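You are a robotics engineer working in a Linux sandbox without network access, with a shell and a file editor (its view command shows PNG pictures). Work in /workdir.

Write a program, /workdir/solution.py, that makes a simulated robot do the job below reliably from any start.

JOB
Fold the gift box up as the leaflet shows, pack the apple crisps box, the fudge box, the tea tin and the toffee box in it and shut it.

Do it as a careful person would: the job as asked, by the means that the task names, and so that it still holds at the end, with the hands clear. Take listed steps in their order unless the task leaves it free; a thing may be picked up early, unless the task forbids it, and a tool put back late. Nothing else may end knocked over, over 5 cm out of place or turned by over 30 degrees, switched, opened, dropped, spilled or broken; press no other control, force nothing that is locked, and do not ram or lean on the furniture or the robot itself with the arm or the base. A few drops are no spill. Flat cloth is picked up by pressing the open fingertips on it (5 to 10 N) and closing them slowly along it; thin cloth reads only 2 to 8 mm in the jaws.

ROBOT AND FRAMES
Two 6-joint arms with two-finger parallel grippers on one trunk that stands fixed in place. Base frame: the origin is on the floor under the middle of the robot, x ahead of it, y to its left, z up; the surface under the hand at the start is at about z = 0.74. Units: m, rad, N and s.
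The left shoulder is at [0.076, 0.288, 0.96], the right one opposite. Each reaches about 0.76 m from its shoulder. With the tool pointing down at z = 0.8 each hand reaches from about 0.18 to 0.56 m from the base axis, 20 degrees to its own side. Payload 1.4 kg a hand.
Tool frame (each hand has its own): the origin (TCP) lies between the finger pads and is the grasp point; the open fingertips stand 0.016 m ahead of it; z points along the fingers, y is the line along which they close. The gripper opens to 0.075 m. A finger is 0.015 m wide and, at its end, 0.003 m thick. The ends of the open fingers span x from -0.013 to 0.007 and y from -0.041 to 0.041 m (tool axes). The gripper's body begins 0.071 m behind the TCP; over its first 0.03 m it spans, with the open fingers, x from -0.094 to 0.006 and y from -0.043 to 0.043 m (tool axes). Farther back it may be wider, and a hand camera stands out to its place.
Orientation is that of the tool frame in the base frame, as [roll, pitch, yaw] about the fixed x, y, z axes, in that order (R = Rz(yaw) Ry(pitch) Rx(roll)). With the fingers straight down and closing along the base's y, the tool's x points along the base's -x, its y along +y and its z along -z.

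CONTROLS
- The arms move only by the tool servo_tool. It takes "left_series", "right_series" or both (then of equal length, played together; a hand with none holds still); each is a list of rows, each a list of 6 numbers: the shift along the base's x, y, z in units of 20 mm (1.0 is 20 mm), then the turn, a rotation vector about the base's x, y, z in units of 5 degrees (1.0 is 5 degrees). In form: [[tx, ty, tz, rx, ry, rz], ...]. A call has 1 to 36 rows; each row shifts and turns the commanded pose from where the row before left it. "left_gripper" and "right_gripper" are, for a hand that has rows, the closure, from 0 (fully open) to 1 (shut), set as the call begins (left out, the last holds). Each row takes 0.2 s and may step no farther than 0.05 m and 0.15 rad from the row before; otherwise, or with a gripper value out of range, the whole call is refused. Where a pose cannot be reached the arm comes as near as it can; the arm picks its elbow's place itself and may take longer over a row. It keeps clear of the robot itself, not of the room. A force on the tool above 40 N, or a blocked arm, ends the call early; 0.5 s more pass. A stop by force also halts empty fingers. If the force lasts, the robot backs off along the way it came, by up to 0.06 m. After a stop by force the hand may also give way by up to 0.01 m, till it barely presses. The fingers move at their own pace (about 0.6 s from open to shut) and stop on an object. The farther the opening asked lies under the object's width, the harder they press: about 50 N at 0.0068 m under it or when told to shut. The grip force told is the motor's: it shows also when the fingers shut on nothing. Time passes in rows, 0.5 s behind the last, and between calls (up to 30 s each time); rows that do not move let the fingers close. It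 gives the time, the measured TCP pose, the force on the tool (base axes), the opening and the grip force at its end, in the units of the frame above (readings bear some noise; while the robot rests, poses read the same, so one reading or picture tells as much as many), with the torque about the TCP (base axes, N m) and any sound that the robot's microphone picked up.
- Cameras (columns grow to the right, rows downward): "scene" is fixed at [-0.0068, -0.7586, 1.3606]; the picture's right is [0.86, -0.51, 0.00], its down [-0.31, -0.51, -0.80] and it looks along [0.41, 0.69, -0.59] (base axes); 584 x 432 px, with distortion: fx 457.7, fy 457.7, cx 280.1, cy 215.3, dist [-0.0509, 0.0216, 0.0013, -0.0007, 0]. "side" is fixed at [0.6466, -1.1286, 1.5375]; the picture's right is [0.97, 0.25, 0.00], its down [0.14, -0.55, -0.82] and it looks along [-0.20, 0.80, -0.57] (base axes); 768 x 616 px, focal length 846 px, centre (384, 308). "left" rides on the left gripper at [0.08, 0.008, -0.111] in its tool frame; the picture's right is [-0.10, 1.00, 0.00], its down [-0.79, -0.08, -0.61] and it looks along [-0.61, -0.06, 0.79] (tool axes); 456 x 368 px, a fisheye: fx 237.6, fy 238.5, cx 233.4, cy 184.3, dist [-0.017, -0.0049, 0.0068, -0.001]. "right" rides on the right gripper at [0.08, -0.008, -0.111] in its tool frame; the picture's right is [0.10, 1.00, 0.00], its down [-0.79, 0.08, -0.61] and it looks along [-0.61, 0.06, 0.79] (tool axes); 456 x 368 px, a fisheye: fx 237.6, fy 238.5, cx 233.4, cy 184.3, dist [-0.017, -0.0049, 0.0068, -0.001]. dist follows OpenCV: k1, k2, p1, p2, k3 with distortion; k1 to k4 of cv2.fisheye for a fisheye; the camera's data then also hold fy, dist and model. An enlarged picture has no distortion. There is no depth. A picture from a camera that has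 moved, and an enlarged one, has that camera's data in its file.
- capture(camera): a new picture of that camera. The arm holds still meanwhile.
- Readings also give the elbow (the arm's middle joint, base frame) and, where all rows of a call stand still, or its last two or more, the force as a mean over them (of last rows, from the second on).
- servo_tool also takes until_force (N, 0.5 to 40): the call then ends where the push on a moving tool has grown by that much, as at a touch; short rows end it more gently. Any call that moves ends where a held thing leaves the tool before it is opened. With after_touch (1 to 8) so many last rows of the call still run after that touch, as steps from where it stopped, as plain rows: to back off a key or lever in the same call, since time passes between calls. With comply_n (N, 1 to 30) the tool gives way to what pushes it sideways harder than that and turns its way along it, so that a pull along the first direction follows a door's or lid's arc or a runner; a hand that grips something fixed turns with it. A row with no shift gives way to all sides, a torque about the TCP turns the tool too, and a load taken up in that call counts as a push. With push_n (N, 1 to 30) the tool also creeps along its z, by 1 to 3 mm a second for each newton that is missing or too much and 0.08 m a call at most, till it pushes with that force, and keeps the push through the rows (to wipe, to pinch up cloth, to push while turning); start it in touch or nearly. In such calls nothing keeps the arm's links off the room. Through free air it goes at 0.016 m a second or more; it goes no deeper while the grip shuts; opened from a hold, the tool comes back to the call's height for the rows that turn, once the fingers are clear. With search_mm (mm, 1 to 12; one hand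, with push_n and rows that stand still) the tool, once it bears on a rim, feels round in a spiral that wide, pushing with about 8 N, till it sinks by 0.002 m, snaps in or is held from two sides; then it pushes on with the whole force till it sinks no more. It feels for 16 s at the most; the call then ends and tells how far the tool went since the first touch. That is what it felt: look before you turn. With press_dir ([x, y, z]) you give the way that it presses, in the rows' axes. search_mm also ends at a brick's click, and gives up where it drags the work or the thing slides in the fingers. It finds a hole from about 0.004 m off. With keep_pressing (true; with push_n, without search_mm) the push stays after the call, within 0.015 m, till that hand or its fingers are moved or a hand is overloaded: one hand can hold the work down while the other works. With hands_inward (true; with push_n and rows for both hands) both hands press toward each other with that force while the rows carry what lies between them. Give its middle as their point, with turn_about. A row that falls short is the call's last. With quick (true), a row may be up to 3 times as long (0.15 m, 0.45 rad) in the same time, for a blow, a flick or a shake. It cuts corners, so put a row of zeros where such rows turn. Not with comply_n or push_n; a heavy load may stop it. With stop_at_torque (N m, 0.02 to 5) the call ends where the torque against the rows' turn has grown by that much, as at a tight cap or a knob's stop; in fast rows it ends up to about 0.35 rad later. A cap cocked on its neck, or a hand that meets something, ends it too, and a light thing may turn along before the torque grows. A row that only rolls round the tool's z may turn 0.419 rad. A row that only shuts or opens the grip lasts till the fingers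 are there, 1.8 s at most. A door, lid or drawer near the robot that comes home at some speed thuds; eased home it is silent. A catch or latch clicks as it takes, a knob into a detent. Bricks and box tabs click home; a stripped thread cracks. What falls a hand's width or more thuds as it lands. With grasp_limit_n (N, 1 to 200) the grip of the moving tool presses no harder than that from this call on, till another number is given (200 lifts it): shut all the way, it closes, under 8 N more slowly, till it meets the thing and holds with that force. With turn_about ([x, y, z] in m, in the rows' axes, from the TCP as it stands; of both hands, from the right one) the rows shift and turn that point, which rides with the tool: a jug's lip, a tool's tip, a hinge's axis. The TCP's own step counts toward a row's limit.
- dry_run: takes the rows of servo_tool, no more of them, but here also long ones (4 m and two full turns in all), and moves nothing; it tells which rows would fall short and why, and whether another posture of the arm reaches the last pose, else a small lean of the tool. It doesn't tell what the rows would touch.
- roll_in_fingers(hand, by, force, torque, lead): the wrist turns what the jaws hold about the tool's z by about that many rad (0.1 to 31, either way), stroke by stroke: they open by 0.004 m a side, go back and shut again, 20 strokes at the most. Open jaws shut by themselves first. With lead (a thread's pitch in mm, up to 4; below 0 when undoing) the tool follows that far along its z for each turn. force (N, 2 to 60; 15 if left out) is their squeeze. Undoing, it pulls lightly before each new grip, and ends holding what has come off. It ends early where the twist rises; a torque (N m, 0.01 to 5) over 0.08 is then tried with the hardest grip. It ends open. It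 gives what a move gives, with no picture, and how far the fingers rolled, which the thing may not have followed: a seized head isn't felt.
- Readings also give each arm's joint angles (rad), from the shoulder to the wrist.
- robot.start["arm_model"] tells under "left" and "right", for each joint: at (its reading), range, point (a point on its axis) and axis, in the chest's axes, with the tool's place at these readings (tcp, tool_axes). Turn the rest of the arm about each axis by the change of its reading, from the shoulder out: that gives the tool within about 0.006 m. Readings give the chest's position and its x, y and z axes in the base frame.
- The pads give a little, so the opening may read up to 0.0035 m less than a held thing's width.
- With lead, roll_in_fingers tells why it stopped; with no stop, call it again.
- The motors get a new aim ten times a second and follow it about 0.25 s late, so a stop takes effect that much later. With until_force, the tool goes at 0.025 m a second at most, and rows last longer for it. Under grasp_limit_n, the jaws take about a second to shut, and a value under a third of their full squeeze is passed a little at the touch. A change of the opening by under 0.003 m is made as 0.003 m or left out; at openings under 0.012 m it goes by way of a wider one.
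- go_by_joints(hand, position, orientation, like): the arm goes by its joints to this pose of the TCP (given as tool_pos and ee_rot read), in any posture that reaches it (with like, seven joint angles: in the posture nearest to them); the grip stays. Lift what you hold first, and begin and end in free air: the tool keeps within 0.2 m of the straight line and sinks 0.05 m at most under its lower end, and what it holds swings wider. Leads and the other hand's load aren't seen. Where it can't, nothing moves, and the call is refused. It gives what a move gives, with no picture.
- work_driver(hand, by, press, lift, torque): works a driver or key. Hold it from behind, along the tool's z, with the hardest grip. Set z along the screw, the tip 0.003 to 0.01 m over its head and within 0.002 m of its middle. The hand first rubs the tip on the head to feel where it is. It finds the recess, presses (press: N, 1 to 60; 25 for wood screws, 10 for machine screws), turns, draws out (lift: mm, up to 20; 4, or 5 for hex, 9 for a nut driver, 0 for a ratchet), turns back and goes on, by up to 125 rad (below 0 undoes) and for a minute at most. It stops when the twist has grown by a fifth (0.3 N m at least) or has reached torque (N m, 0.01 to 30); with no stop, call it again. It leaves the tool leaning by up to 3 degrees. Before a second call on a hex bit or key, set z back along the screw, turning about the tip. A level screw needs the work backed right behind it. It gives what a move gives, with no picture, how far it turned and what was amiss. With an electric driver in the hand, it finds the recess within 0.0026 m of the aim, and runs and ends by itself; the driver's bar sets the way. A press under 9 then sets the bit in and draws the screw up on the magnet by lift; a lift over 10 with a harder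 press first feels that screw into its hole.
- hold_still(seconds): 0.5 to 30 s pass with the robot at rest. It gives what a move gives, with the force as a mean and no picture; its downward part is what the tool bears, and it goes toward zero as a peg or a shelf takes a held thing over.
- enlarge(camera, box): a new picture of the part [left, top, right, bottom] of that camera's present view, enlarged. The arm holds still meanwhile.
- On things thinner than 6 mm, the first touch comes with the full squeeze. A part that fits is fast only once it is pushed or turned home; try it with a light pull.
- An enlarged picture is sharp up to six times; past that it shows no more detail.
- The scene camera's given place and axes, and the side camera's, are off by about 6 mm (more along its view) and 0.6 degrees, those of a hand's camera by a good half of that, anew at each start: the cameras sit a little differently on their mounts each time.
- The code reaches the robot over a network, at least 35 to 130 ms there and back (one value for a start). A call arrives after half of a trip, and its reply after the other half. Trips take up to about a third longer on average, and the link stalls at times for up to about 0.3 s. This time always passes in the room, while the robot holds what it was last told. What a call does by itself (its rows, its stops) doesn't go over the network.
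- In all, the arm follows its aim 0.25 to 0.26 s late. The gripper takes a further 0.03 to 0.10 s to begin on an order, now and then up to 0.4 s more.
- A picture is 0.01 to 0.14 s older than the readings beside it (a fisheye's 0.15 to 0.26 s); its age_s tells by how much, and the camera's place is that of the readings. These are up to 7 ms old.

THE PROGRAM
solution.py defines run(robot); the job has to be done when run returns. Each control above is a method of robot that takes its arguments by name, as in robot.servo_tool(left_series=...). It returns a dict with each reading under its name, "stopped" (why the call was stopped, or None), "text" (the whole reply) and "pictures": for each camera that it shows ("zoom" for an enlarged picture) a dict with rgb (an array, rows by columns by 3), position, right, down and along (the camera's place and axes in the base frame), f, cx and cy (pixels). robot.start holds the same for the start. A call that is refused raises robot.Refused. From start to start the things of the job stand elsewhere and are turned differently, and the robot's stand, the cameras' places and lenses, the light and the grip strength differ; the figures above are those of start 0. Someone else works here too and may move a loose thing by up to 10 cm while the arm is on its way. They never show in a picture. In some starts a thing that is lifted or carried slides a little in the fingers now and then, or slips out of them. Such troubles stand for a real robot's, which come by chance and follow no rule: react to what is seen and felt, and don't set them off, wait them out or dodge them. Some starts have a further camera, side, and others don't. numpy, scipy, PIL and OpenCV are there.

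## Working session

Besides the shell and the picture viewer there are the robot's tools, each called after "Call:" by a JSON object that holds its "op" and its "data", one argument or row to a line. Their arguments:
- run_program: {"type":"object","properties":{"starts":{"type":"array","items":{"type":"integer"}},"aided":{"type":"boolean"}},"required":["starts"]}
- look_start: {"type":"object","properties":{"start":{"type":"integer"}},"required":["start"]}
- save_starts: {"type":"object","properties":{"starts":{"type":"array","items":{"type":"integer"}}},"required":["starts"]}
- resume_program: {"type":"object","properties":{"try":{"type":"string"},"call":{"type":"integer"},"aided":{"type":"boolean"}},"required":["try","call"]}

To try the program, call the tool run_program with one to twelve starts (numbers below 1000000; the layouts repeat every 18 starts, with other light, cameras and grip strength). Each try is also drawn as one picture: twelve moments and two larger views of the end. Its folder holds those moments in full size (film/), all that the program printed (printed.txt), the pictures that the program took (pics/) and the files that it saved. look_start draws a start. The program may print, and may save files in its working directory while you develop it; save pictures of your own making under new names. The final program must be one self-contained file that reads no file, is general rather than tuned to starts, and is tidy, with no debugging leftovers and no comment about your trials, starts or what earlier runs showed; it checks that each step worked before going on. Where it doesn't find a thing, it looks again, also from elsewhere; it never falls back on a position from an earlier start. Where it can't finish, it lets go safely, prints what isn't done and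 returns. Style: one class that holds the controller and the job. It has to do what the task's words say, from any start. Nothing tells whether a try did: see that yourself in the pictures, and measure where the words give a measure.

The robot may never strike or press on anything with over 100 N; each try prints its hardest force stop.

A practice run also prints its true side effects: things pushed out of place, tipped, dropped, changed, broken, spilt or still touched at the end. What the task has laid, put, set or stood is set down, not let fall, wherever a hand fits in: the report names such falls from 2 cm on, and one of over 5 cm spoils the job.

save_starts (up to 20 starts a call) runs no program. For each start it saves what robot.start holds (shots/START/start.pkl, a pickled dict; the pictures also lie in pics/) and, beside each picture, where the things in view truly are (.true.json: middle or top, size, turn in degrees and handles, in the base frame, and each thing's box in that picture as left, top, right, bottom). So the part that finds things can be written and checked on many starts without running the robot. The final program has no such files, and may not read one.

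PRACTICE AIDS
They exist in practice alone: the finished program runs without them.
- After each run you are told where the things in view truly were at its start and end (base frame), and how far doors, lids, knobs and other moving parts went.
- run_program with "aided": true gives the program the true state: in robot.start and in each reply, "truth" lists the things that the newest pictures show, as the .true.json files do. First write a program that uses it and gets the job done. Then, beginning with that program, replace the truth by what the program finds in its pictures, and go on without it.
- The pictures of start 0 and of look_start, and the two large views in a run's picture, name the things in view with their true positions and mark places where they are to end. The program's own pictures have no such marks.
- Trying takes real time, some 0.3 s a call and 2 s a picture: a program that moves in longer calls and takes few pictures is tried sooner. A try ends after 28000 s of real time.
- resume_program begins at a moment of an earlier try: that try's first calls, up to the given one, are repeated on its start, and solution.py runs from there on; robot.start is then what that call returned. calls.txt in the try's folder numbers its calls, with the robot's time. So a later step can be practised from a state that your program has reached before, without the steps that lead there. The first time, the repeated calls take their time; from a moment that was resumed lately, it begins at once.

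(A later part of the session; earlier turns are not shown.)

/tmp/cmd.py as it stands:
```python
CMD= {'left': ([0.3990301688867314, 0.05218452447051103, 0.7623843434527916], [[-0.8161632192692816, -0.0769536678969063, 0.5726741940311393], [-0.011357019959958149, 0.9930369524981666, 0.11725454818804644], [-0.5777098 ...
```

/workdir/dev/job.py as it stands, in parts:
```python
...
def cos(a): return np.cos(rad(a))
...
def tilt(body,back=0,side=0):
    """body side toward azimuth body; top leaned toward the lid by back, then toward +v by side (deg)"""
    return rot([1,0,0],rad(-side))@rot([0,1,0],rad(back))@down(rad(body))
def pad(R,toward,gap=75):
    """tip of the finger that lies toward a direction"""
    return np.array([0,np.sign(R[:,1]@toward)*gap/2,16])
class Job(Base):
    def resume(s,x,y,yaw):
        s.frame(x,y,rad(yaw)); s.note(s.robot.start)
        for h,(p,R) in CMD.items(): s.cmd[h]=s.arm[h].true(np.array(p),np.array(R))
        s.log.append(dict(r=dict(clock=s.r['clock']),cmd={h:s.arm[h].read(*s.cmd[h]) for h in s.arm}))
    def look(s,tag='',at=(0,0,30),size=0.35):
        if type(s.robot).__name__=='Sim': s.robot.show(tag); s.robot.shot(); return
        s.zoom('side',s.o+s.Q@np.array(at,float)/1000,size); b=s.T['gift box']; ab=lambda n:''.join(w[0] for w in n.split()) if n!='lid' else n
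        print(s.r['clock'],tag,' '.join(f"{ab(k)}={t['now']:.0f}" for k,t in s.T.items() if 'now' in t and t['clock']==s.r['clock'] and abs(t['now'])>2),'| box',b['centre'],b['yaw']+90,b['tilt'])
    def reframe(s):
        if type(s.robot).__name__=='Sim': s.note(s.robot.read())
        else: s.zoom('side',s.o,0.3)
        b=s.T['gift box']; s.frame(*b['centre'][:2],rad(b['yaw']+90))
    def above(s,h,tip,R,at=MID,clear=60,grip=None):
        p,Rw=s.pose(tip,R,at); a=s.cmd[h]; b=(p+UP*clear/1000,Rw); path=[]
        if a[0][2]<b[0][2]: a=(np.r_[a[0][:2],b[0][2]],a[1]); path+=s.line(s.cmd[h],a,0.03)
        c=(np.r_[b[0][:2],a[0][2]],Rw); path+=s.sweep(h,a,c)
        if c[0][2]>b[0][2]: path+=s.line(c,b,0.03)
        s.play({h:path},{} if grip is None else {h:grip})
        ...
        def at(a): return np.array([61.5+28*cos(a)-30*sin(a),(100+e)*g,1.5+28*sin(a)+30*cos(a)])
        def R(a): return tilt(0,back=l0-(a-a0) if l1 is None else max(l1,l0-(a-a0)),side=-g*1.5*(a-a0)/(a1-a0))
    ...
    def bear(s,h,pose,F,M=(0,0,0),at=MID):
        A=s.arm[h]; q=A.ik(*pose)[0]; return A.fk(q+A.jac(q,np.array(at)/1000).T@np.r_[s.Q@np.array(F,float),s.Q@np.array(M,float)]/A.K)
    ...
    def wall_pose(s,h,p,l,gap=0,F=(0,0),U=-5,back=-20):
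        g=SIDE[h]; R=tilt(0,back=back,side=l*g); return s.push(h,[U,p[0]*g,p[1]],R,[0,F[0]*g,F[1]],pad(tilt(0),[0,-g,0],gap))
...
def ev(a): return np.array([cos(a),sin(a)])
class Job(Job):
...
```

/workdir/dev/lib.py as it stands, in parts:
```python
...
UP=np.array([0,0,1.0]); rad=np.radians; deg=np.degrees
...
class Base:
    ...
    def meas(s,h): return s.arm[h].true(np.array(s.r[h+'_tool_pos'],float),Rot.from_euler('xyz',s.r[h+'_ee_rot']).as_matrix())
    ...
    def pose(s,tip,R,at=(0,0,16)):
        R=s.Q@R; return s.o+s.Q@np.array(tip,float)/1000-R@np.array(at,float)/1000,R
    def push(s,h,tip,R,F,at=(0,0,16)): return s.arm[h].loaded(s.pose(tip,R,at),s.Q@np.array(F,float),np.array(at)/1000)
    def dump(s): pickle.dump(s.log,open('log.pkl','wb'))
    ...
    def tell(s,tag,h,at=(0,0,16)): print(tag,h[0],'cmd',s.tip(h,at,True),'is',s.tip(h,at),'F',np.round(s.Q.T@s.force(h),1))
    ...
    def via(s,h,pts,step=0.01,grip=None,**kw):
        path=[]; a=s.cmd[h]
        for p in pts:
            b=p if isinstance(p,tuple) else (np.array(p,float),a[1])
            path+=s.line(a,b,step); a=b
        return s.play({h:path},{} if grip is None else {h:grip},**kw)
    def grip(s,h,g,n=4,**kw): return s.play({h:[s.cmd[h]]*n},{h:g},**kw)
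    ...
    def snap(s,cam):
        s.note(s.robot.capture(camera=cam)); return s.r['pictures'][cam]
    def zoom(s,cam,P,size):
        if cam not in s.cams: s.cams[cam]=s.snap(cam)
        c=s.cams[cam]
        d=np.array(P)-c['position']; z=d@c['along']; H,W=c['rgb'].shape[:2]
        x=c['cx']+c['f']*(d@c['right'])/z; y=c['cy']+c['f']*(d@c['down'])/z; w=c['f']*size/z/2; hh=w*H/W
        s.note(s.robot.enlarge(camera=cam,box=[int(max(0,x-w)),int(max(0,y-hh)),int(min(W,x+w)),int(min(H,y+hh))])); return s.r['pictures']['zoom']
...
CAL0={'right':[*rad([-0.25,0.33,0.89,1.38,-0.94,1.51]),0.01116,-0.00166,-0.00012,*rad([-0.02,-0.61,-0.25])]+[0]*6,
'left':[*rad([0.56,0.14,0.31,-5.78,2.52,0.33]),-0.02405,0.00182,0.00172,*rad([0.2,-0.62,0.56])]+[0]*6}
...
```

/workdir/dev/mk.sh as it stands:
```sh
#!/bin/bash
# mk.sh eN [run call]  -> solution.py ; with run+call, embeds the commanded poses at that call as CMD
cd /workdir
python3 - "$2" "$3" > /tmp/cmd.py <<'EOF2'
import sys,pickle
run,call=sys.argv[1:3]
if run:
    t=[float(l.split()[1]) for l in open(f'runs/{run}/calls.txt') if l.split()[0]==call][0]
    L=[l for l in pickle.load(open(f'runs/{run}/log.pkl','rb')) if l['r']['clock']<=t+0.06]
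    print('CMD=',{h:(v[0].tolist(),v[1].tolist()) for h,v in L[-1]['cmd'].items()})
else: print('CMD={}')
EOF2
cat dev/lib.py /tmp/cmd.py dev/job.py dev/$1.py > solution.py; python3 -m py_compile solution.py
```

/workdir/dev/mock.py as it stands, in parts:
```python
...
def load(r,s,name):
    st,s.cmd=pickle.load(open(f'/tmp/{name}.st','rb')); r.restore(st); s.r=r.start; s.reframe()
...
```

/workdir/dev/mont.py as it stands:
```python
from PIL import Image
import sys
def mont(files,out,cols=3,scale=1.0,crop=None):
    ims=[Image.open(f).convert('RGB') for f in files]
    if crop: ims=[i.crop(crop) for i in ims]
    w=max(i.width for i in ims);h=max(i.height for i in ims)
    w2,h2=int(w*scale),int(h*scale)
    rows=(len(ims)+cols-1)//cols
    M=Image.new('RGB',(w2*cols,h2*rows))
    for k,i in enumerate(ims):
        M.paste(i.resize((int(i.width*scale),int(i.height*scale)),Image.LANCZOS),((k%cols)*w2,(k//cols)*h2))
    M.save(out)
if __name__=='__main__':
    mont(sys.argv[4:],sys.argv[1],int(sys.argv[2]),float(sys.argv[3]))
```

View /tmp/m.png

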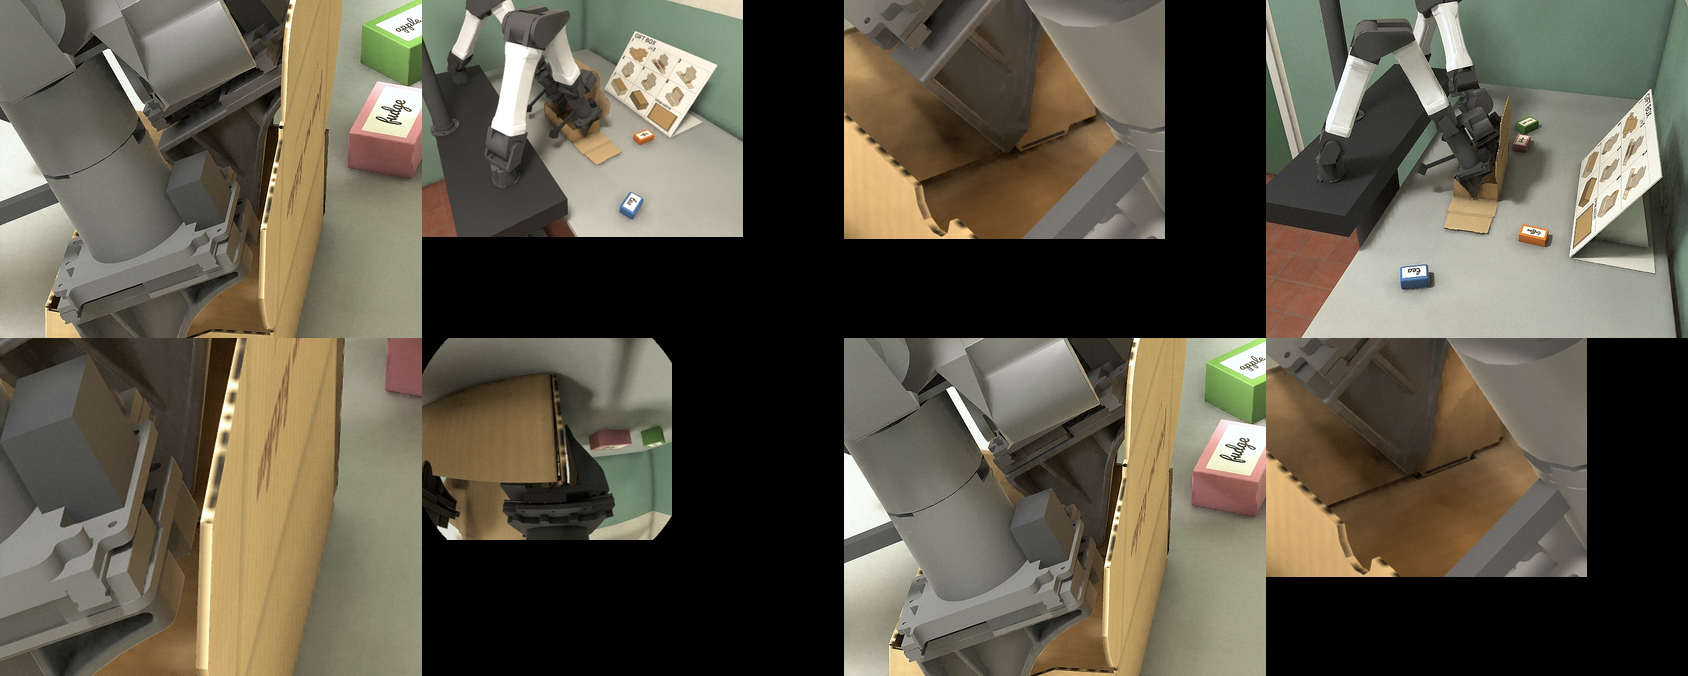

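```bash
cd /workdir && python3 -c "
import cv2,numpy as np
o=[]
for n in(424,431,443):
    a=cv2.imread(f'runs/065_start0/pics/{n}_zoom.png')[150:340,120:470].astype(float); a=np.clip((a/160)**0.7*255,0,255).astype('uint8'); o.append(cv2.resize(a,None,fx=2,fy=2,interpolation=cv2.INTER_CUBIC))
cv2.imwrite('/tmp/m.png',np.vstack(o))"
```

```text
(no output)
```

View /tmp/m.png

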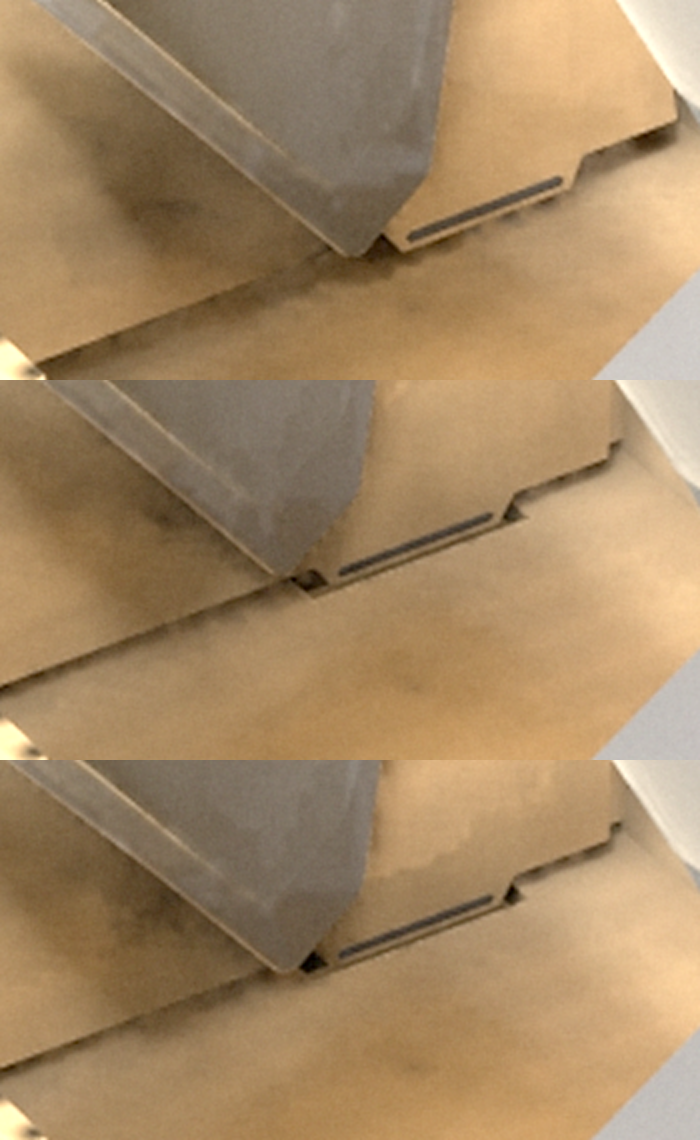

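```bash
cd /workdir && cat > dev/e53.py <<'EOF'
def run(robot,cal=CAL0):
    s=Job(robot,cal); s.resume(.388,-.058,4.3)
    s.zoom('side',s.o+s.Q@np.array([-50,0,70])/1000,0.33); s.zoom('scene',s.o+s.Q@np.array([-50,97,65])/1000,0.16); s.snap('right'); s.snap('left'); s.tell('x','left')
    print(s.Q.T@s.meas('left')[1])
EOF
grep -n "528.1" runs/065_start0/calls.txt | head -2;  C=$(awk '$2<528.2 && $4=="servo_tool"{c=$1} END{print c}' runs/065_start0/calls.txt); echo $C; bash dev/mk.sh e53 065_start0 $C
```

```text
388:388 528.1 s servo_tool
388
```

Call:
{"op": "resume_program", "data": {
  "try": "065_start0",
  "call": 388,
  "aided": true
}}

```text
start 0: the program ran to its end; ended at 529 s after 6 calls; force stops 0; side effects: gift box right front ear is still touched; gift box right back ear is still touched; gift box left side is still touched; gift box left inner is still touched; gift box left roll is still touched; picture: runs/066_start0/film.png
truly, at the start (base frame, m): gift box middle [0.342, -0.112, 0.741], turned -74.0 degrees; apple crisps box middle [0.467, 0.264, 0.755], turned 56.0 degrees; gift box inside top [0.346, -0.111, 0.743], turned -74.0 degrees; fudge box middle [0.469, 0.147, 0.753], turned 85.0 degrees; tea tin middle [0.338, -0.477, 0.756], turned -158.0 degrees; toffee box middle [0.572, -0.274, 0.752], turned 176.0 degrees; gift box left wall top middle [0.296, 0.052, 0.741], turned to 0.0 degrees (shut 90.0, open 0.0); gift box left inner wall middle [0.287, 0.085, 0.741], turned to 0.0 degrees (shut 90.0, open 0.0); gift box left outer wall middle [0.306, 0.018, 0.741], turned to 0.0 degrees (shut 90.0, open 0.0); gift box left back ear middle [0.396, 0.036, 0.741], turned to 0.0 degrees (shut 90.0, open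 0.0); gift box left front ear middle [0.219, -0.014, 0.741], turned to -0.0 degrees (shut 90.0, open 0.0); gift box right front ear middle [0.287, -0.259, 0.741], turned to -0.0 degrees (shut 90.0, open 0.0); gift box right outer wall middle [0.378, -0.242, 0.741], turned to 0.0 degrees (shut 90.0, open 0.0); gift box left lid wing middle [0.489, 0.049, 0.741], turned to 0.0 degrees (shut 90.0, open 0.0); gift box right wall top middle [0.387, -0.275, 0.741], turned to 0.0 degrees (shut 90.0, open 0.0); gift box back wall middle [0.431, -0.087, 0.741], turned to -0.0 degrees (shut 90.0, open 0.0)
truly, at the end (base frame, m): gift box middle [0.388, -0.058, 0.741], turned -86.0 degrees; apple crisps box middle [0.467, 0.264, 0.755], turned 56.0 degrees; gift box inside top [0.392, -0.058, 0.743], turned -86.0 degrees; fudge box middle [0.469, 0.147, 0.753], turned 85.0 degrees; tea tin middle [0.338, -0.477, 0.756], turned -158.0 degrees; toffee box middle [0.572, -0.274, 0.752], turned 176.0 degrees; gift box left outer wall middle [0.381, 0.045, 0.773], turned to 90.0 degrees (shut 90.0, open 0.0); gift box left inner wall middle [0.382, 0.039, 0.776], turned to 109.9 degrees (shut 90.0, open 0.0); gift box right front ear middle [0.361, -0.159, 0.771], turned to 92.2 degrees (shut 90.0, open 0.0); gift box right outer wall middle [0.396, -0.193, 0.742], turned to 0.8 degrees (shut 90.0, open 0.0); gift box right back ear middle [0.427, -0.154, 0.771], turned to 92.6 degrees (shut 90.0, open 0.0); gift box left wall top middle [0.381, 0.042, 0.806], turned to 70.2 degrees (shut 90.0, open 0.0); gift box left front ear middle [0.348, 0.04, 0.771], turned to 89.6 degrees (shut 90.0, open 0.0); gift box right wall top middle [0.398, -0.227, 0.742], turned to 0.8 degrees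 (shut 90.0, open 0.0); gift box right inner wall middle [0.401, -0.262, 0.743], turned to 0.0 degrees (shut 90.0, open 0.0); gift box front wall middle [0.327, -0.062, 0.773], turned to 91.3 degrees (shut 90.0, open 0.0)
truly, parts that move: gift box left wall top turns from 90 (shut) to 0 (open) degrees: 0 at the start, 0 to 70.2 on the way, 70.2 at the end; gift box left inner wall turns from 90 (shut) to 0 (open) degrees: 0 at the start, 0 to 110.8 on the way, 109.9 at the end; gift box left outer wall turns from 90 (shut) to 0 (open) degrees: 0 at the start, 0 to 90 on the way, 90 at the end; gift box left back ear turns from 90 (shut) to 0 (open) degrees: 0 at the start, 0 to 0 on the way, 0 at the end; gift box left front ear turns from 90 (shut) to 0 (open) degrees: -0 at the start, -0 to 89.6 on the way, 89.6 at the end; gift box right front ear turns from 90 (shut) to 0 (open) degrees: -0 at the start, -0 to 92.3 on the way, 92.2 at the end; gift box right outer wall turns from 90 (shut) to 0 (open) degrees: 0 at the start, 0 to 0.8 on the way, 0.8 at the end; gift box left lid wing turns from 90 (shut) to 0 (open) degrees: 0 at the start, 0 to 0 on the way, 0 at the end
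x l cmd [-30.  154.3 -52.2] is [ 23.  105.6   8.2] F [-1.9 -0.2 23.4]
[[-0.788  -0.0024  0.6156]
 [ 0.0147  0.9996  0.0227]
 [-0.6155  0.027  -0.7877]]
```

```bash
cd /workdir && ls runs/066_start0/pics/*.png | tr '\n' ' '; python3 dev/mont.py /tmp/m.png 2 1 $(ls runs/066_start0/pics/*.png | tail -6 | grep -v "side\|scene")
```

```text
runs/066_start0/pics/444_side.png runs/066_start0/pics/445_zoom.png runs/066_start0/pics/446_scene.png runs/066_start0/pics/447_zoom.png runs/066_start0/pics/448_right.png runs/066_start0/pics/449_left.png 
```

View /tmp/m.png

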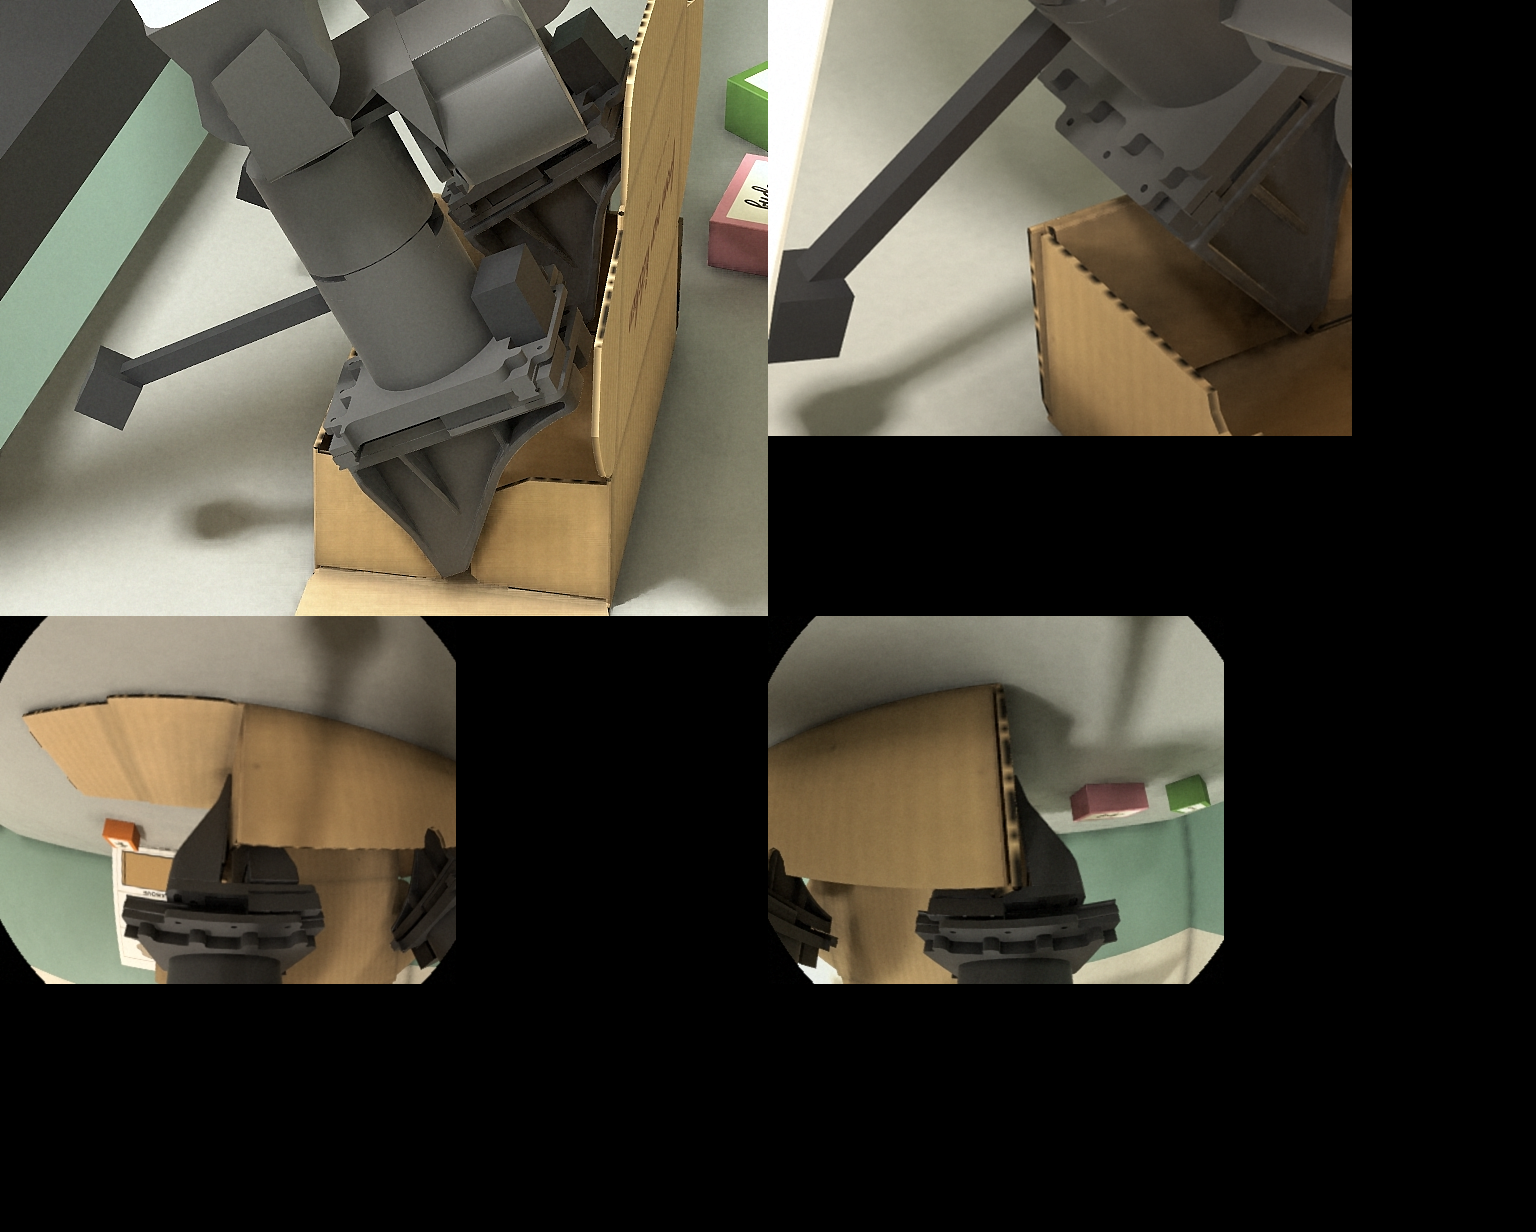

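```bash
cd /workdir && cat >> dev/job.py <<'EOF'
class Job(Job):
    def kink(s,h,a0=36,top=128,U=8,back=-18,d=-1):
        g=SIDE[h]; L=lambda t:s.look(t,(0,140*g,30),0.25); R=lambda f:tilt(0,back=back,side=(90-f)*g); at=np.array([6,0,16.])
        def W(a,f,d,N=0,M=0):
            p=np.array([103,1.5])+63.3*ev(a)+d*ev(f); return s.bear(h,s.pose([U,p[0]*g,p[1]],R(f),at),[0,0,-N],[M*g,0,0],at)
        P=np.array([103,1.5])+143*ev(a0); s.above(h,[U,P[0]*g,P[1]],R(a0),at,grip=0.4,clear=25)
        s.via(h,[W(a0,a0,80),W(a0,a0,d),W(a0,a0,d)],step=0.012)
        s.grip(h,1,n=4,grasp_limit_n=200)
        for way in(((32,50,1),(26,62,2),(20,72,3),(14,82,3),(8,90,3),(3,96,4)),((0,103,5),(0,112,6),(0,112,6)),((0,120,7),(0,top,7),(0,top,7))):
            s.via(h,[W(a,f,1.5,N,0.3) for a,f,N in way],step=0.012); s.tell('kink',h,at); print(s.r[h+'_opening']); L('kink')
        s.via(h,[W(3,top-10,2,2),W(12,105,2),W(25,100,2)],step=0.012); s.grip(h,0.5,n=2); L('open')
        s.via(h,[W(25,100,85)],step=0.02); L('free')
    def roll(s,h,M=0.15,r0=30,a0=28,s0=68):
        g=SIDE[h]; W=lambda *a:s.wall_pose(h,*a); L=lambda t:(s.look(t,(0,90*g,40),0.25),print('   op',s.r[h+'_opening'],s.r[h+'_grip_force'])); at=lambda gap:pad(tilt(0),[0,-g,0],gap)
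        C=lambda a,f,d=2.5:np.array([103,1.5])+63.3*ev(a)+r0*ev(a+f)+d*ev(a+f-90)
        P=C(a0,s0,22); s.above(h,[-5,P[0]*g,P[1]],tilt(0,-20,35*g),at(52),grip=1-52/75,clear=70)
        s.via(h,[W(P,35,52)]+[W(C(a,s0+15),35,52,2.5*ev(a+s0+95)*min(1,(a-a0+5)/30)) for a in range(a0-4,85,6)],step=0.015); L('up')
        B=lambda f,r:np.array([96.2,64.8])+r*ev(90+f)+2.5*ev(f)
        for f,r,l,F in((110,28,30,(0,-4)),(130,35,22,(0,-3.5)),(150,43,10,(0,-3)),(162,48,0,(0,-1))):
            p=B(f,r); gap=(104.5-p[0])/cos(l)
            s.via(h,[W(p,l,gap,F)]*3,grip=1-gap/75,step=0.015,grasp_limit_n=200) or s.via(h,[W(p,l,gap,F)]*2); L('f%d'%f)
        for gap,l in((17,2),(13,4),(9,4),(5,2)):
            s.via(h,[W([104.5-max(gap,9),16],l,max(gap,9))]*3,grip=1-gap/75); L(gap)
        s.grip(h,0.6,n=4); L('open')
EOF
cat > dev/e54.py <<'EOF'
def run(robot,cal=CAL0):
    s=Job(robot,cal); s.resume(.381,-.048,5.7); s.kink('left'); s.dump(); s.reframe(); s.roll('left'); s.dump()
EOF
bash dev/mk.sh e54 059_start0 290
```

```text
(no output)
```

Call:
{"op": "resume_program", "data": {
  "try": "059_start0",
  "call": 290,
  "aided": true
}}

```text
start 0: the program ran to its end; ended at 484 s after 37 calls; force stops 0; side effects: gift box right front ear is still touched; gift box right back ear is still touched; gift box left roll is still touched; gift box left inner is still touched; picture: runs/067_start0/film.png
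truly, at the start (base frame, m): gift box middle [0.342, -0.112, 0.741], turned -74.0 degrees; apple crisps box middle [0.467, 0.264, 0.755], turned 56.0 degrees; gift box inside top [0.346, -0.111, 0.743], turned -74.0 degrees; fudge box middle [0.469, 0.147, 0.753], turned 85.0 degrees; tea tin middle [0.338, -0.477, 0.756], turned -158.0 degrees; toffee box middle [0.572, -0.274, 0.752], turned 176.0 degrees; gift box left wall top middle [0.296, 0.052, 0.741], turned to 0.0 degrees (shut 90.0, open 0.0); gift box left inner wall middle [0.287, 0.085, 0.741], turned to 0.0 degrees (shut 90.0, open 0.0); gift box left outer wall middle [0.306, 0.018, 0.741], turned to 0.0 degrees (shut 90.0, open 0.0); gift box left back ear middle [0.396, 0.036, 0.741], turned to 0.0 degrees (shut 90.0, open 0.0); gift box left front ear middle [0.219, -0.014, 0.741], turned to -0.0 degrees (shut 90.0, open 0.0); gift box right front ear middle [0.287, -0.259, 0.741], turned to -0.0 degrees (shut 90.0, open 0.0); gift box right outer wall middle [0.378, -0.242, 0.741], turned to 0.0 degrees (shut 90.0, open 0.0); gift box left lid wing middle [0.489, 0.049, 0.741], turned to 0.0 degrees (shut 90.0, open 0.0); gift box right wall top middle [0.387, -0.275, 0.741], turned to 0.0 degrees (shut 90.0, open 0.0); gift box back wall middle [0.431, -0.087, 0.741], turned to -0.0 degrees (shut 90.0, open 0.0)
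truly, at the end (base frame, m): gift box middle [0.402, -0.089, 0.742], turned -86.0 degrees; apple crisps box middle [0.467, 0.264, 0.755], turned 56.0 degrees; gift box inside top [0.406, -0.089, 0.743], turned -86.0 degrees; fudge box middle [0.469, 0.147, 0.753], turned 85.0 degrees; tea tin middle [0.338, -0.477, 0.756], turned -158.0 degrees; toffee box middle [0.572, -0.274, 0.752], turned 176.0 degrees; gift box right front ear middle [0.376, -0.194, 0.772], turned to 83.8 degrees (shut 90.0, open 0.0); gift box left inner wall middle [0.39, 0.071, 0.79], turned to 7.7 degrees (shut 90.0, open 0.0); gift box left wall top middle [0.39, 0.076, 0.756], turned to 81.3 degrees (shut 90.0, open 0.0); gift box left outer wall middle [0.392, 0.045, 0.747], turned to 9.8 degrees (shut 90.0, open 0.0); gift box right outer wall middle [0.413, -0.224, 0.743], turned to 0.8 degrees (shut 90.0, open 0.0); gift box right back ear middle [0.444, -0.19, 0.772], turned to 82.6 degrees (shut 90.0, open 0.0); gift box left front ear middle [0.361, 0.009, 0.771], turned to 87.9 degrees (shut 90.0, open 0.0); gift box right wall top middle [0.415, -0.258, 0.743], turned to 0.8 degrees (shut 90.0, open 0.0); gift box left back ear middle [0.428, 0.015, 0.771], turned to 87.0 degrees (shut 90.0, open 0.0); gift box right inner wall middle [0.418, -0.293, 0.744], turned to 0.0 degrees (shut 90.0, open 0.0)
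truly, parts that move: gift box left wall top turns from 90 (shut) to 0 (open) degrees: 0 at the start, -0.1 to 89.8 on the way, 81.3 at the end; gift box left inner wall turns from 90 (shut) to 0 (open) degrees: 0 at the start, 0 to 13.7 on the way, 7.7 at the end; gift box left outer wall turns from 90 (shut) to 0 (open) degrees: 0 at the start, 0 to 35.5 on the way, 9.8 at the end; gift box left back ear turns from 90 (shut) to 0 (open) degrees: 0 at the start, 0 to 88 on the way, 87 at the end; gift box left front ear turns from 90 (shut) to 0 (open) degrees: -0 at the start, -0 to 88 on the way, 87.9 at the end; gift box right front ear turns from 90 (shut) to 0 (open) degrees: -0 at the start, -0 to 91.5 on the way, 83.8 at the end; gift box right outer wall turns from 90 (shut) to 0 (open) degrees: 0 at the start, 0 to 3.7 on the way, 0.8 at the end; gift box left lid wing turns from 90 (shut) to 0 (open) degrees: 0 at the start, -16.3 to 0 on the way, -16.3 at the end
m so far: 48 N', 'stops so far: 2']
TEXT 463.1 ['the left forearm leant on something, up to 9 N', 'hardest press of base, trunk or arm so far: 48 N', 'stops so far: 2']
463.1 open rfe=83 row=3 rbe=82 lfe=88 lwt=42 low=15 lbe=87 liw=5 | box [0.394, -0.073, 0.747] 6.0 3
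TEXT 464.8 ['the left forearm leant on something, up to 6 N', 'hardest press of base, trunk or arm so far: 48 N', 'stops so far: 2']
464.8 free rfe=82 rbe=81 lfe=88 llw=-16 lwt=34 low=26 liw=4 | box [0.397, -0.074, 0.745] 5.0 2
TEXT 467.1 ['hardest press of base, trunk or arm so far: 48 N', 'stops so far: 2']
TEXT 471.1 ['hardest press of base, trunk or arm so far: 48 N', 'stops so far: 2']
471.1 up rfe=84 rbe=83 lfe=88 lwt=41 low=23 lbe=87 liw=4 | box [0.401, -0.084, 0.742] 4.0 0
   op 0.0516 1.6
TEXT 472.6 ['hardest press of base, trunk or arm so far: 48 N', 'stops so far: 2']
472.6 f110 rfe=84 rbe=83 lfe=88 lwt=60 low=10 lbe=87 liw=7 | box [0.402, -0.086, 0.742] 4.0 0
   op 0.0412 2.5
TEXT 474.1 ['hardest press of base, trunk or arm so far: 48 N', 'stops so far: 2']
474.1 f130 rfe=84 rbe=83 lfe=88 lwt=67 low=7 lbe=87 liw=8 | box [0.402, -0.086, 0.742] 4.0 0
   op 0.0412 2.5
TEXT 475.6 ['hardest press of base, trunk or arm so far: 48 N', 'stops so far: 2']
475.6 f150 rfe=84 rbe=83 lfe=88 lwt=77 low=7 lbe=87 liw=10 | box [0.401, -0.087, 0.742] 5.0 0
   op 0.0328 2.4
TEXT 477.0 ['hardest press of base, trunk or arm so far: 48 N', 'stops so far: 2']
477.0 f162 rfe=84 rbe=83 lfe=88 lwt=82 low=11 lbe=87 liw=9 | box [0.402, -0.088, 0.742] 5.0 0
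   op 0.0264 2.7
TEXT 478.3 ['hardest press of base, trunk or arm so far: 48 N', 'stops so far: 2']
478.3 17 rfe=84 rbe=83 lfe=88 lwt=88 low=5 lbe=87 liw=8 | box [0.402, -0.089, 0.742] 5.0 0
   op 0.0176 3.3
TEXT 479.6 ['hardest press of base, trunk or arm so far: 48 N', 'stops so far: 2']
479.6 13 rfe=84 rbe=83 lfe=88 lwt=89 low=3 lbe=87 liw=8 | box [0.402, -0.09, 0.742] 5.0 0
   op 0.0132 2.3
TEXT 481.4 ['hardest press of base, trunk or arm so far: 48 N', 'stops so far: 2']
481.4 9 rfe=84 rbe=83 lfe=88 lwt=90 low=2 lbe=87 liw=8 | box [0.402, -0.09, 0.742] 5.0 0
   op 0.0092 2.8
TEXT 482.6 ['hardest press of base, trunk or arm so far: 48 N', 'stops so far: 2']
482.6 5 rfe=84 rbe=83 lfe=88 lwt=88 low=6 lbe=87 liw=7 | box [0.402, -0.09, 0.742] 5.0 0
   op 0.0064 3.5
TEXT 484.3 ['hardest press of base, trunk or arm so far: 48 N', 'stops so far: 2']
484.3 open rfe=84 rbe=83 lfe=88 lwt=81 low=10 lbe=87 liw=8 | box [0.402, -0.089, 0.742] 4.0 0
   op 0.0308 1.9
```

```bash
cd /workdir && head -14 runs/067_start0/printed.txt | cut -c1-250
```

```text
kink l cmd [ -2.1 178.1  -2. ] is [ 34.5 145.3  35.5] F [ 1.9 14.3 15.1]
0.0052
455.8 kink rfe=92 row=3 rbe=92 lfe=88 lwt=46 low=21 lbe=88 liw=14 | box [0.396, -0.065, 0.746] 1.0 3
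TEXT 457.3 ['the left forearm leant on something, up to 41 N', 'stops so far: 1', 'stopped in row 4 (left hand): the arm was blocked; the commanded pose is now the measured one']
STOP 457.3 stopped in row 4 (left hand): the arm was blocked; the commanded pose is now the measured one
kink l cmd [ 37.1 130.   22.7] is [ 37.1 130.   22.7] F [-2.8  4.3  1.3]
0.0032
457.3 kink rfe=90 rbe=90 lfe=88 lwt=67 low=15 lbe=87 liw=10 | box [0.401, -0.081, 0.743] 1.0 1
TEXT 459.2 ['the left forearm leant on something, up to 26 N', 'hardest press of base, trunk or arm so far: 31 N', 'stops so far: 2', 'stopped in row 7 (left hand): the arm was blocked; the commanded pose is now the measured one']
STOP 459.2 stopped in row 7 (left hand): the arm was blocked; the commanded pose is now the measured one
kink l cmd [ 52.8 117.9  35.4] is [ 52.8 117.9  35.4] F [ 2.5 -1.9 -0.3]
0.0028
459.2 kink rfe=90 row=3 rbe=90 lfe=88 lwt=68 low=17 lbe=87 liw=8 | box [0.411, -0.089, 0.747] -2.0 3
TEXT 461.9 ['the left forearm leant on something, up to 34 N', 'hardest press of base, trunk or arm so far: 48 N', 'stops so far: 2']
```

```bash
cd /workdir && cat > dev/e54.py <<'EOF'
def run(robot,cal=CAL0):
    s=Job(robot,cal); s.resume(.381,-.048,5.7); s.kink('left',top=121,U=-24,back=-12); s.dump(); s.reframe(); s.roll('left',s0=60); s.dump()
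EOF
bash dev/mk.sh e54 059_start0 290
```

```text
(no output)
```

Call:
{"op": "resume_program", "data": {
  "try": "059_start0",
  "call": 290,
  "aided": true
}}

```text
start 0: the program ran to its end; ended at 483 s after 37 calls; force stops 0; side effects: gift box right front ear is still touched; gift box right back ear is still touched; picture: runs/068_start0/film.png
truly, at the start (base frame, m): gift box middle [0.342, -0.112, 0.741], turned -74.0 degrees; apple crisps box middle [0.467, 0.264, 0.755], turned 56.0 degrees; gift box inside top [0.346, -0.111, 0.743], turned -74.0 degrees; fudge box middle [0.469, 0.147, 0.753], turned 85.0 degrees; tea tin middle [0.338, -0.477, 0.756], turned -158.0 degrees; toffee box middle [0.572, -0.274, 0.752], turned 176.0 degrees; gift box left wall top middle [0.296, 0.052, 0.741], turned to 0.0 degrees (shut 90.0, open 0.0); gift box left inner wall middle [0.287, 0.085, 0.741], turned to 0.0 degrees (shut 90.0, open 0.0); gift box left outer wall middle [0.306, 0.018, 0.741], turned to 0.0 degrees (shut 90.0, open 0.0); gift box left back ear middle [0.396, 0.036, 0.741], turned to 0.0 degrees (shut 90.0, open 0.0); gift box left front ear middle [0.219, -0.014, 0.741], turned to -0.0 degrees (shut 90.0, open 0.0); gift box right front ear middle [0.287, -0.259, 0.741], turned to -0.0 degrees (shut 90.0, open 0.0); gift box right outer wall middle [0.378, -0.242, 0.741], turned to 0.0 degrees (shut 90.0, open 0.0); gift box left lid wing middle [0.489, 0.049, 0.741], turned to 0.0 degrees (shut 90.0, open 0.0); gift box right wall top middle [0.387, -0.275, 0.741], turned to 0.0 degrees (shut 90.0, open 0.0); gift box back wall middle [0.431, -0.087, 0.741], turned to -0.0 degrees (shut 90.0, open 0.0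)
truly, at the end (base frame, m): gift box middle [0.385, -0.054, 0.742], turned -85.0 degrees; apple crisps box middle [0.467, 0.264, 0.755], turned 56.0 degrees; gift box inside top [0.389, -0.054, 0.743], turned -85.0 degrees; fudge box middle [0.469, 0.147, 0.753], turned 85.0 degrees; tea tin middle [0.338, -0.477, 0.756], turned -158.0 degrees; toffee box middle [0.572, -0.274, 0.752], turned 176.0 degrees; gift box left outer wall middle [0.376, 0.049, 0.773], turned to 89.9 degrees (shut 90.0, open 0.0); gift box left inner wall middle [0.377, 0.042, 0.776], turned to 109.2 degrees (shut 90.0, open 0.0); gift box left front ear middle [0.343, 0.043, 0.771], turned to 89.6 degrees (shut 90.0, open 0.0); gift box right front ear middle [0.36, -0.156, 0.771], turned to 90.9 degrees (shut 90.0, open 0.0); gift box left wall top middle [0.377, 0.046, 0.806], turned to 69.4 degrees (shut 90.0, open 0.0); gift box right outer wall middle [0.396, -0.189, 0.742], turned to 0.3 degrees (shut 90.0, open 0.0); gift box right back ear middle [0.427, -0.15, 0.771], turned to 91.1 degrees (shut 90.0, open 0.0); gift box left back ear middle [0.41, 0.048, 0.771], turned to 89.6 degrees (shut 90.0, open 0.0); gift box right wall top middle [0.399, -0.223, 0.742], turned to 0.8 degrees (shut 90.0, open 0.0); gift box right inner wall middle [0.402, -0.258, 0.743], turned to 0.0 degrees (shut 90.0, open 0.0)
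truly, parts that move: gift box left wall top turns from 90 (shut) to 0 (open) degrees: 0 at the start, 0 to 93.1 on the way, 69.4 at the end; gift box left inner wall turns from 90 (shut) to 0 (open) degrees: 0 at the start, 0 to 109.2 on the way, 109.2 at the end; gift box left outer wall turns from 90 (shut) to 0 (open) degrees: 0 at the start, 0 to 89.9 on the way, 89.9 at the end; gift box left back ear turns from 90 (shut) to 0 (open) degrees: 0 at the start, 0 to 89.6 on the way, 89.6 at the end; gift box left front ear turns from 90 (shut) to 0 (open) degrees: -0 at the start, -0 to 89.6 on the way, 89.6 at the end; gift box right front ear turns from 90 (shut) to 0 (open) degrees: -0 at the start, -0 to 91.7 on the way, 90.9 at the end; gift box right outer wall turns from 90 (shut) to 0 (open) degrees: 0 at the start, 0 to 0.3 on the way, 0.3 at the end; gift box left lid wing turns from 90 (shut) to 0 (open) degrees: 0 at the start, -3.7 to 0 on the way, -1.5 at the end
TEXT 455.8 ['the left forearm leant on something, up to 10 N']
kink l cmd [-31.  177.   -0.6] is [-21.3 166.1  14.1] F [-2.1  1.4  6.2]
0.0024
455.8 kink rfe=90 rbe=90 lfe=88 lwt=78 low=11 lbe=88 liw=6 | box [0.382, -0.049, 0.741] 5.0 0
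TEXT 457.3 ['the left forearm leant on something, up to 19 N']
kink l cmd [-28.7 169.4  -8.4] is [-15.  162.8  12.1] F [1.7 2.  8.8]
0.0028
457.3 kink rfe=91 rbe=91 lfe=88 lwt=89 low=8 lbe=88 liw=13 | box [0.386, -0.054, 0.741] 4.0 0
kink l cmd [-26.7 163.2 -13.9] is [-15.1 162.   13.9] F [ 0.6  1.2 11.2]
0.0032
458.6 kink rfe=91 rbe=91 lfe=88 lwt=93 low=10 lbe=88 liw=19 | box [0.386, -0.054, 0.741] 4.0 0
461.7 open rfe=91 rbe=91 lfe=88 lwt=52 low=25 lbe=88 liw=6 | box [0.384, -0.053, 0.741] 5.0 0
463.3 free rfe=91 rbe=91 lfe=88 lwt=50 liw=6 fw=92 | box [0.384, -0.053, 0.742] 5.0 0
469.7 up rfe=91 rbe=91 lfe=89 llw=-4 lwt=74 low=80 lbe=89 liw=8 | box [0.384, -0.054, 0.741] 5.0 0
   op 0.052 0.1
471.2 f110 rfe=92 rbe=92 lfe=89 lwt=82 low=82 lbe=89 liw=16 | box [0.385, -0.055, 0.741] 5.0 0
   op 0.0412 0.0
472.7 f130 rfe=92 rbe=92 lfe=89 lwt=78 low=83 lbe=89 liw=21 | box [0.385, -0.055, 0.741] 4.0 0
   op 0.0408 0.1
474.1 f150 rfe=92 rbe=92 lfe=90 lwt=79 low=88 lbe=90 liw=68 | box [0.385, -0.055, 0.741] 4.0 0
   op 0.032 1.5
475.6 f162 rfe=92 rbe=92 lfe=90 lwt=77 low=89 lbe=90 liw=82 fw=91 | box [0.385, -0.055, 0.741] 4.0 0
   op 0.0256 1.3
476.9 17 rfe=92 rbe=92 lfe=90 lwt=77 low=89 lbe=90 liw=93 | box [0.385, -0.055, 0.741] 4.0 0
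   op 0.0172 7.1
TEXT 478.6 ['stopped in row 3 (left hand): the held thing left the tool; the commanded pose is now the measured one']
STOP 478.6 stopped in row 3 (left hand): the held thing left the tool; the commanded pose is now the measured one
478.6 13 rfe=91 rbe=92 lfe=90 lwt=69 low=90 lbe=90 liw=109 | box [0.387, -0.055, 0.742] 4.0 1
   op 0.0124 0.0
479.9 9 rfe=91 rbe=92 lfe=90 lwt=69 low=90 lbe=90 liw=109 | box [0.386, -0.055, 0.742] 5.0 0
   op 0.0104 7.8
481.2 5 rfe=91 rbe=91 lfe=90 lwt=72 low=90 lbe=90 liw=109 | box [0.386, -0.054, 0.742] 5.0 0
   op 0.0088 28.9
482.9 open rfe=91 rbe=91 lfe=90 lwt=69 low=90 lbe=90 liw=109 | box [0.385, -0.054, 0.742] 5.0 0
   op 0.03 0.1
```

```bash
cd /workdir && python3 -c "
import pickle
L=pickle.load(open('runs/068_start0/log.pkl','rb'))
for l in L[-6:]: print({k:v for k,v in l['r'].items() if not k.startswith(('left_','right_','chest','truth'))})
"; grep -il "click" runs/*/printed.txt runs/*/*.txt | head; ls runs/068_start0; tail -5 runs/068_start0/calls.txt
```

```text
{'stopped': None, 'clock': 475.6, "left joints allow a turn about the tool's z of": [0.873, -1.222]}
{'stopped': None, 'clock': 476.9, "left joints allow a turn about the tool's z of": [2.967, -1.222]}
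{'stopped': 'stopped in row 3 (left hand): the held thing left the tool; the commanded pose is now the measured one', 'clock': 478.6, "left joints allow a turn about the tool's z of": [2.967, -1.222], 'stopped in row 3 (left hand)': 'the held thing left the tool; the commanded pose is now the measured one'}
{'stopped': None, 'clock': 479.9, "left joints allow a turn about the tool's z of": [2.967, -1.222]}
{'stopped': None, 'clock': 481.2, "left joints allow a turn about the tool's z of": [2.967, -1.222]}
{'stopped': None, 'clock': 482.9, "left joints allow a turn about the tool's z of": [2.967, -1.222]}
calls.txt
film
film.png
log.pkl
pics
printed.txt
solution.py
323 480.0 s enlarge
324 481.2 s servo_tool
325 481.2 s enlarge
326 482.9 s servo_tool
327 482.9 s enlarge
```

```bash
cd /workdir && cat > dev/e55.py <<'EOF'
def run(robot,cal=CAL0):
    s=Job(robot,cal); s.resume(.385,-.054,4.7); h='left'; g=1; L=lambda t:(s.look(t,(0,90*g,40),0.25),s.tell('   ',h))
    R=tilt(0,back=-18); at=np.array([6,0,16.])
    s.via(h,[s.pose([-5,100,20],R),s.pose([-5,100,85],R)],step=0.015); s.grip(h,1,n=3,grasp_limit_n=200); L('free')
    s.zoom('scene',s.o+s.Q@np.array([0,95,25])/1000,0.16)
    P=np.array([-10,97.5,68.]); s.via(h,[s.pose(P+[0,0,6],R,at)]*3); L('over')
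    for f in(4,9,14,19,24):
        s.via(h,[s.push(h,P,R,[0,0,-f],at)]*4); L(f)
    s.zoom('scene',s.o+s.Q@np.array([0,95,25])/1000,0.16)
    s.via(h,[s.pose(P,R,at)]*2+[s.pose(P+20*UP,R,at)]*2); L('up'); s.dump()
EOF
bash dev/mk.sh e55 068_start0 327
```

```text
(no output)
```

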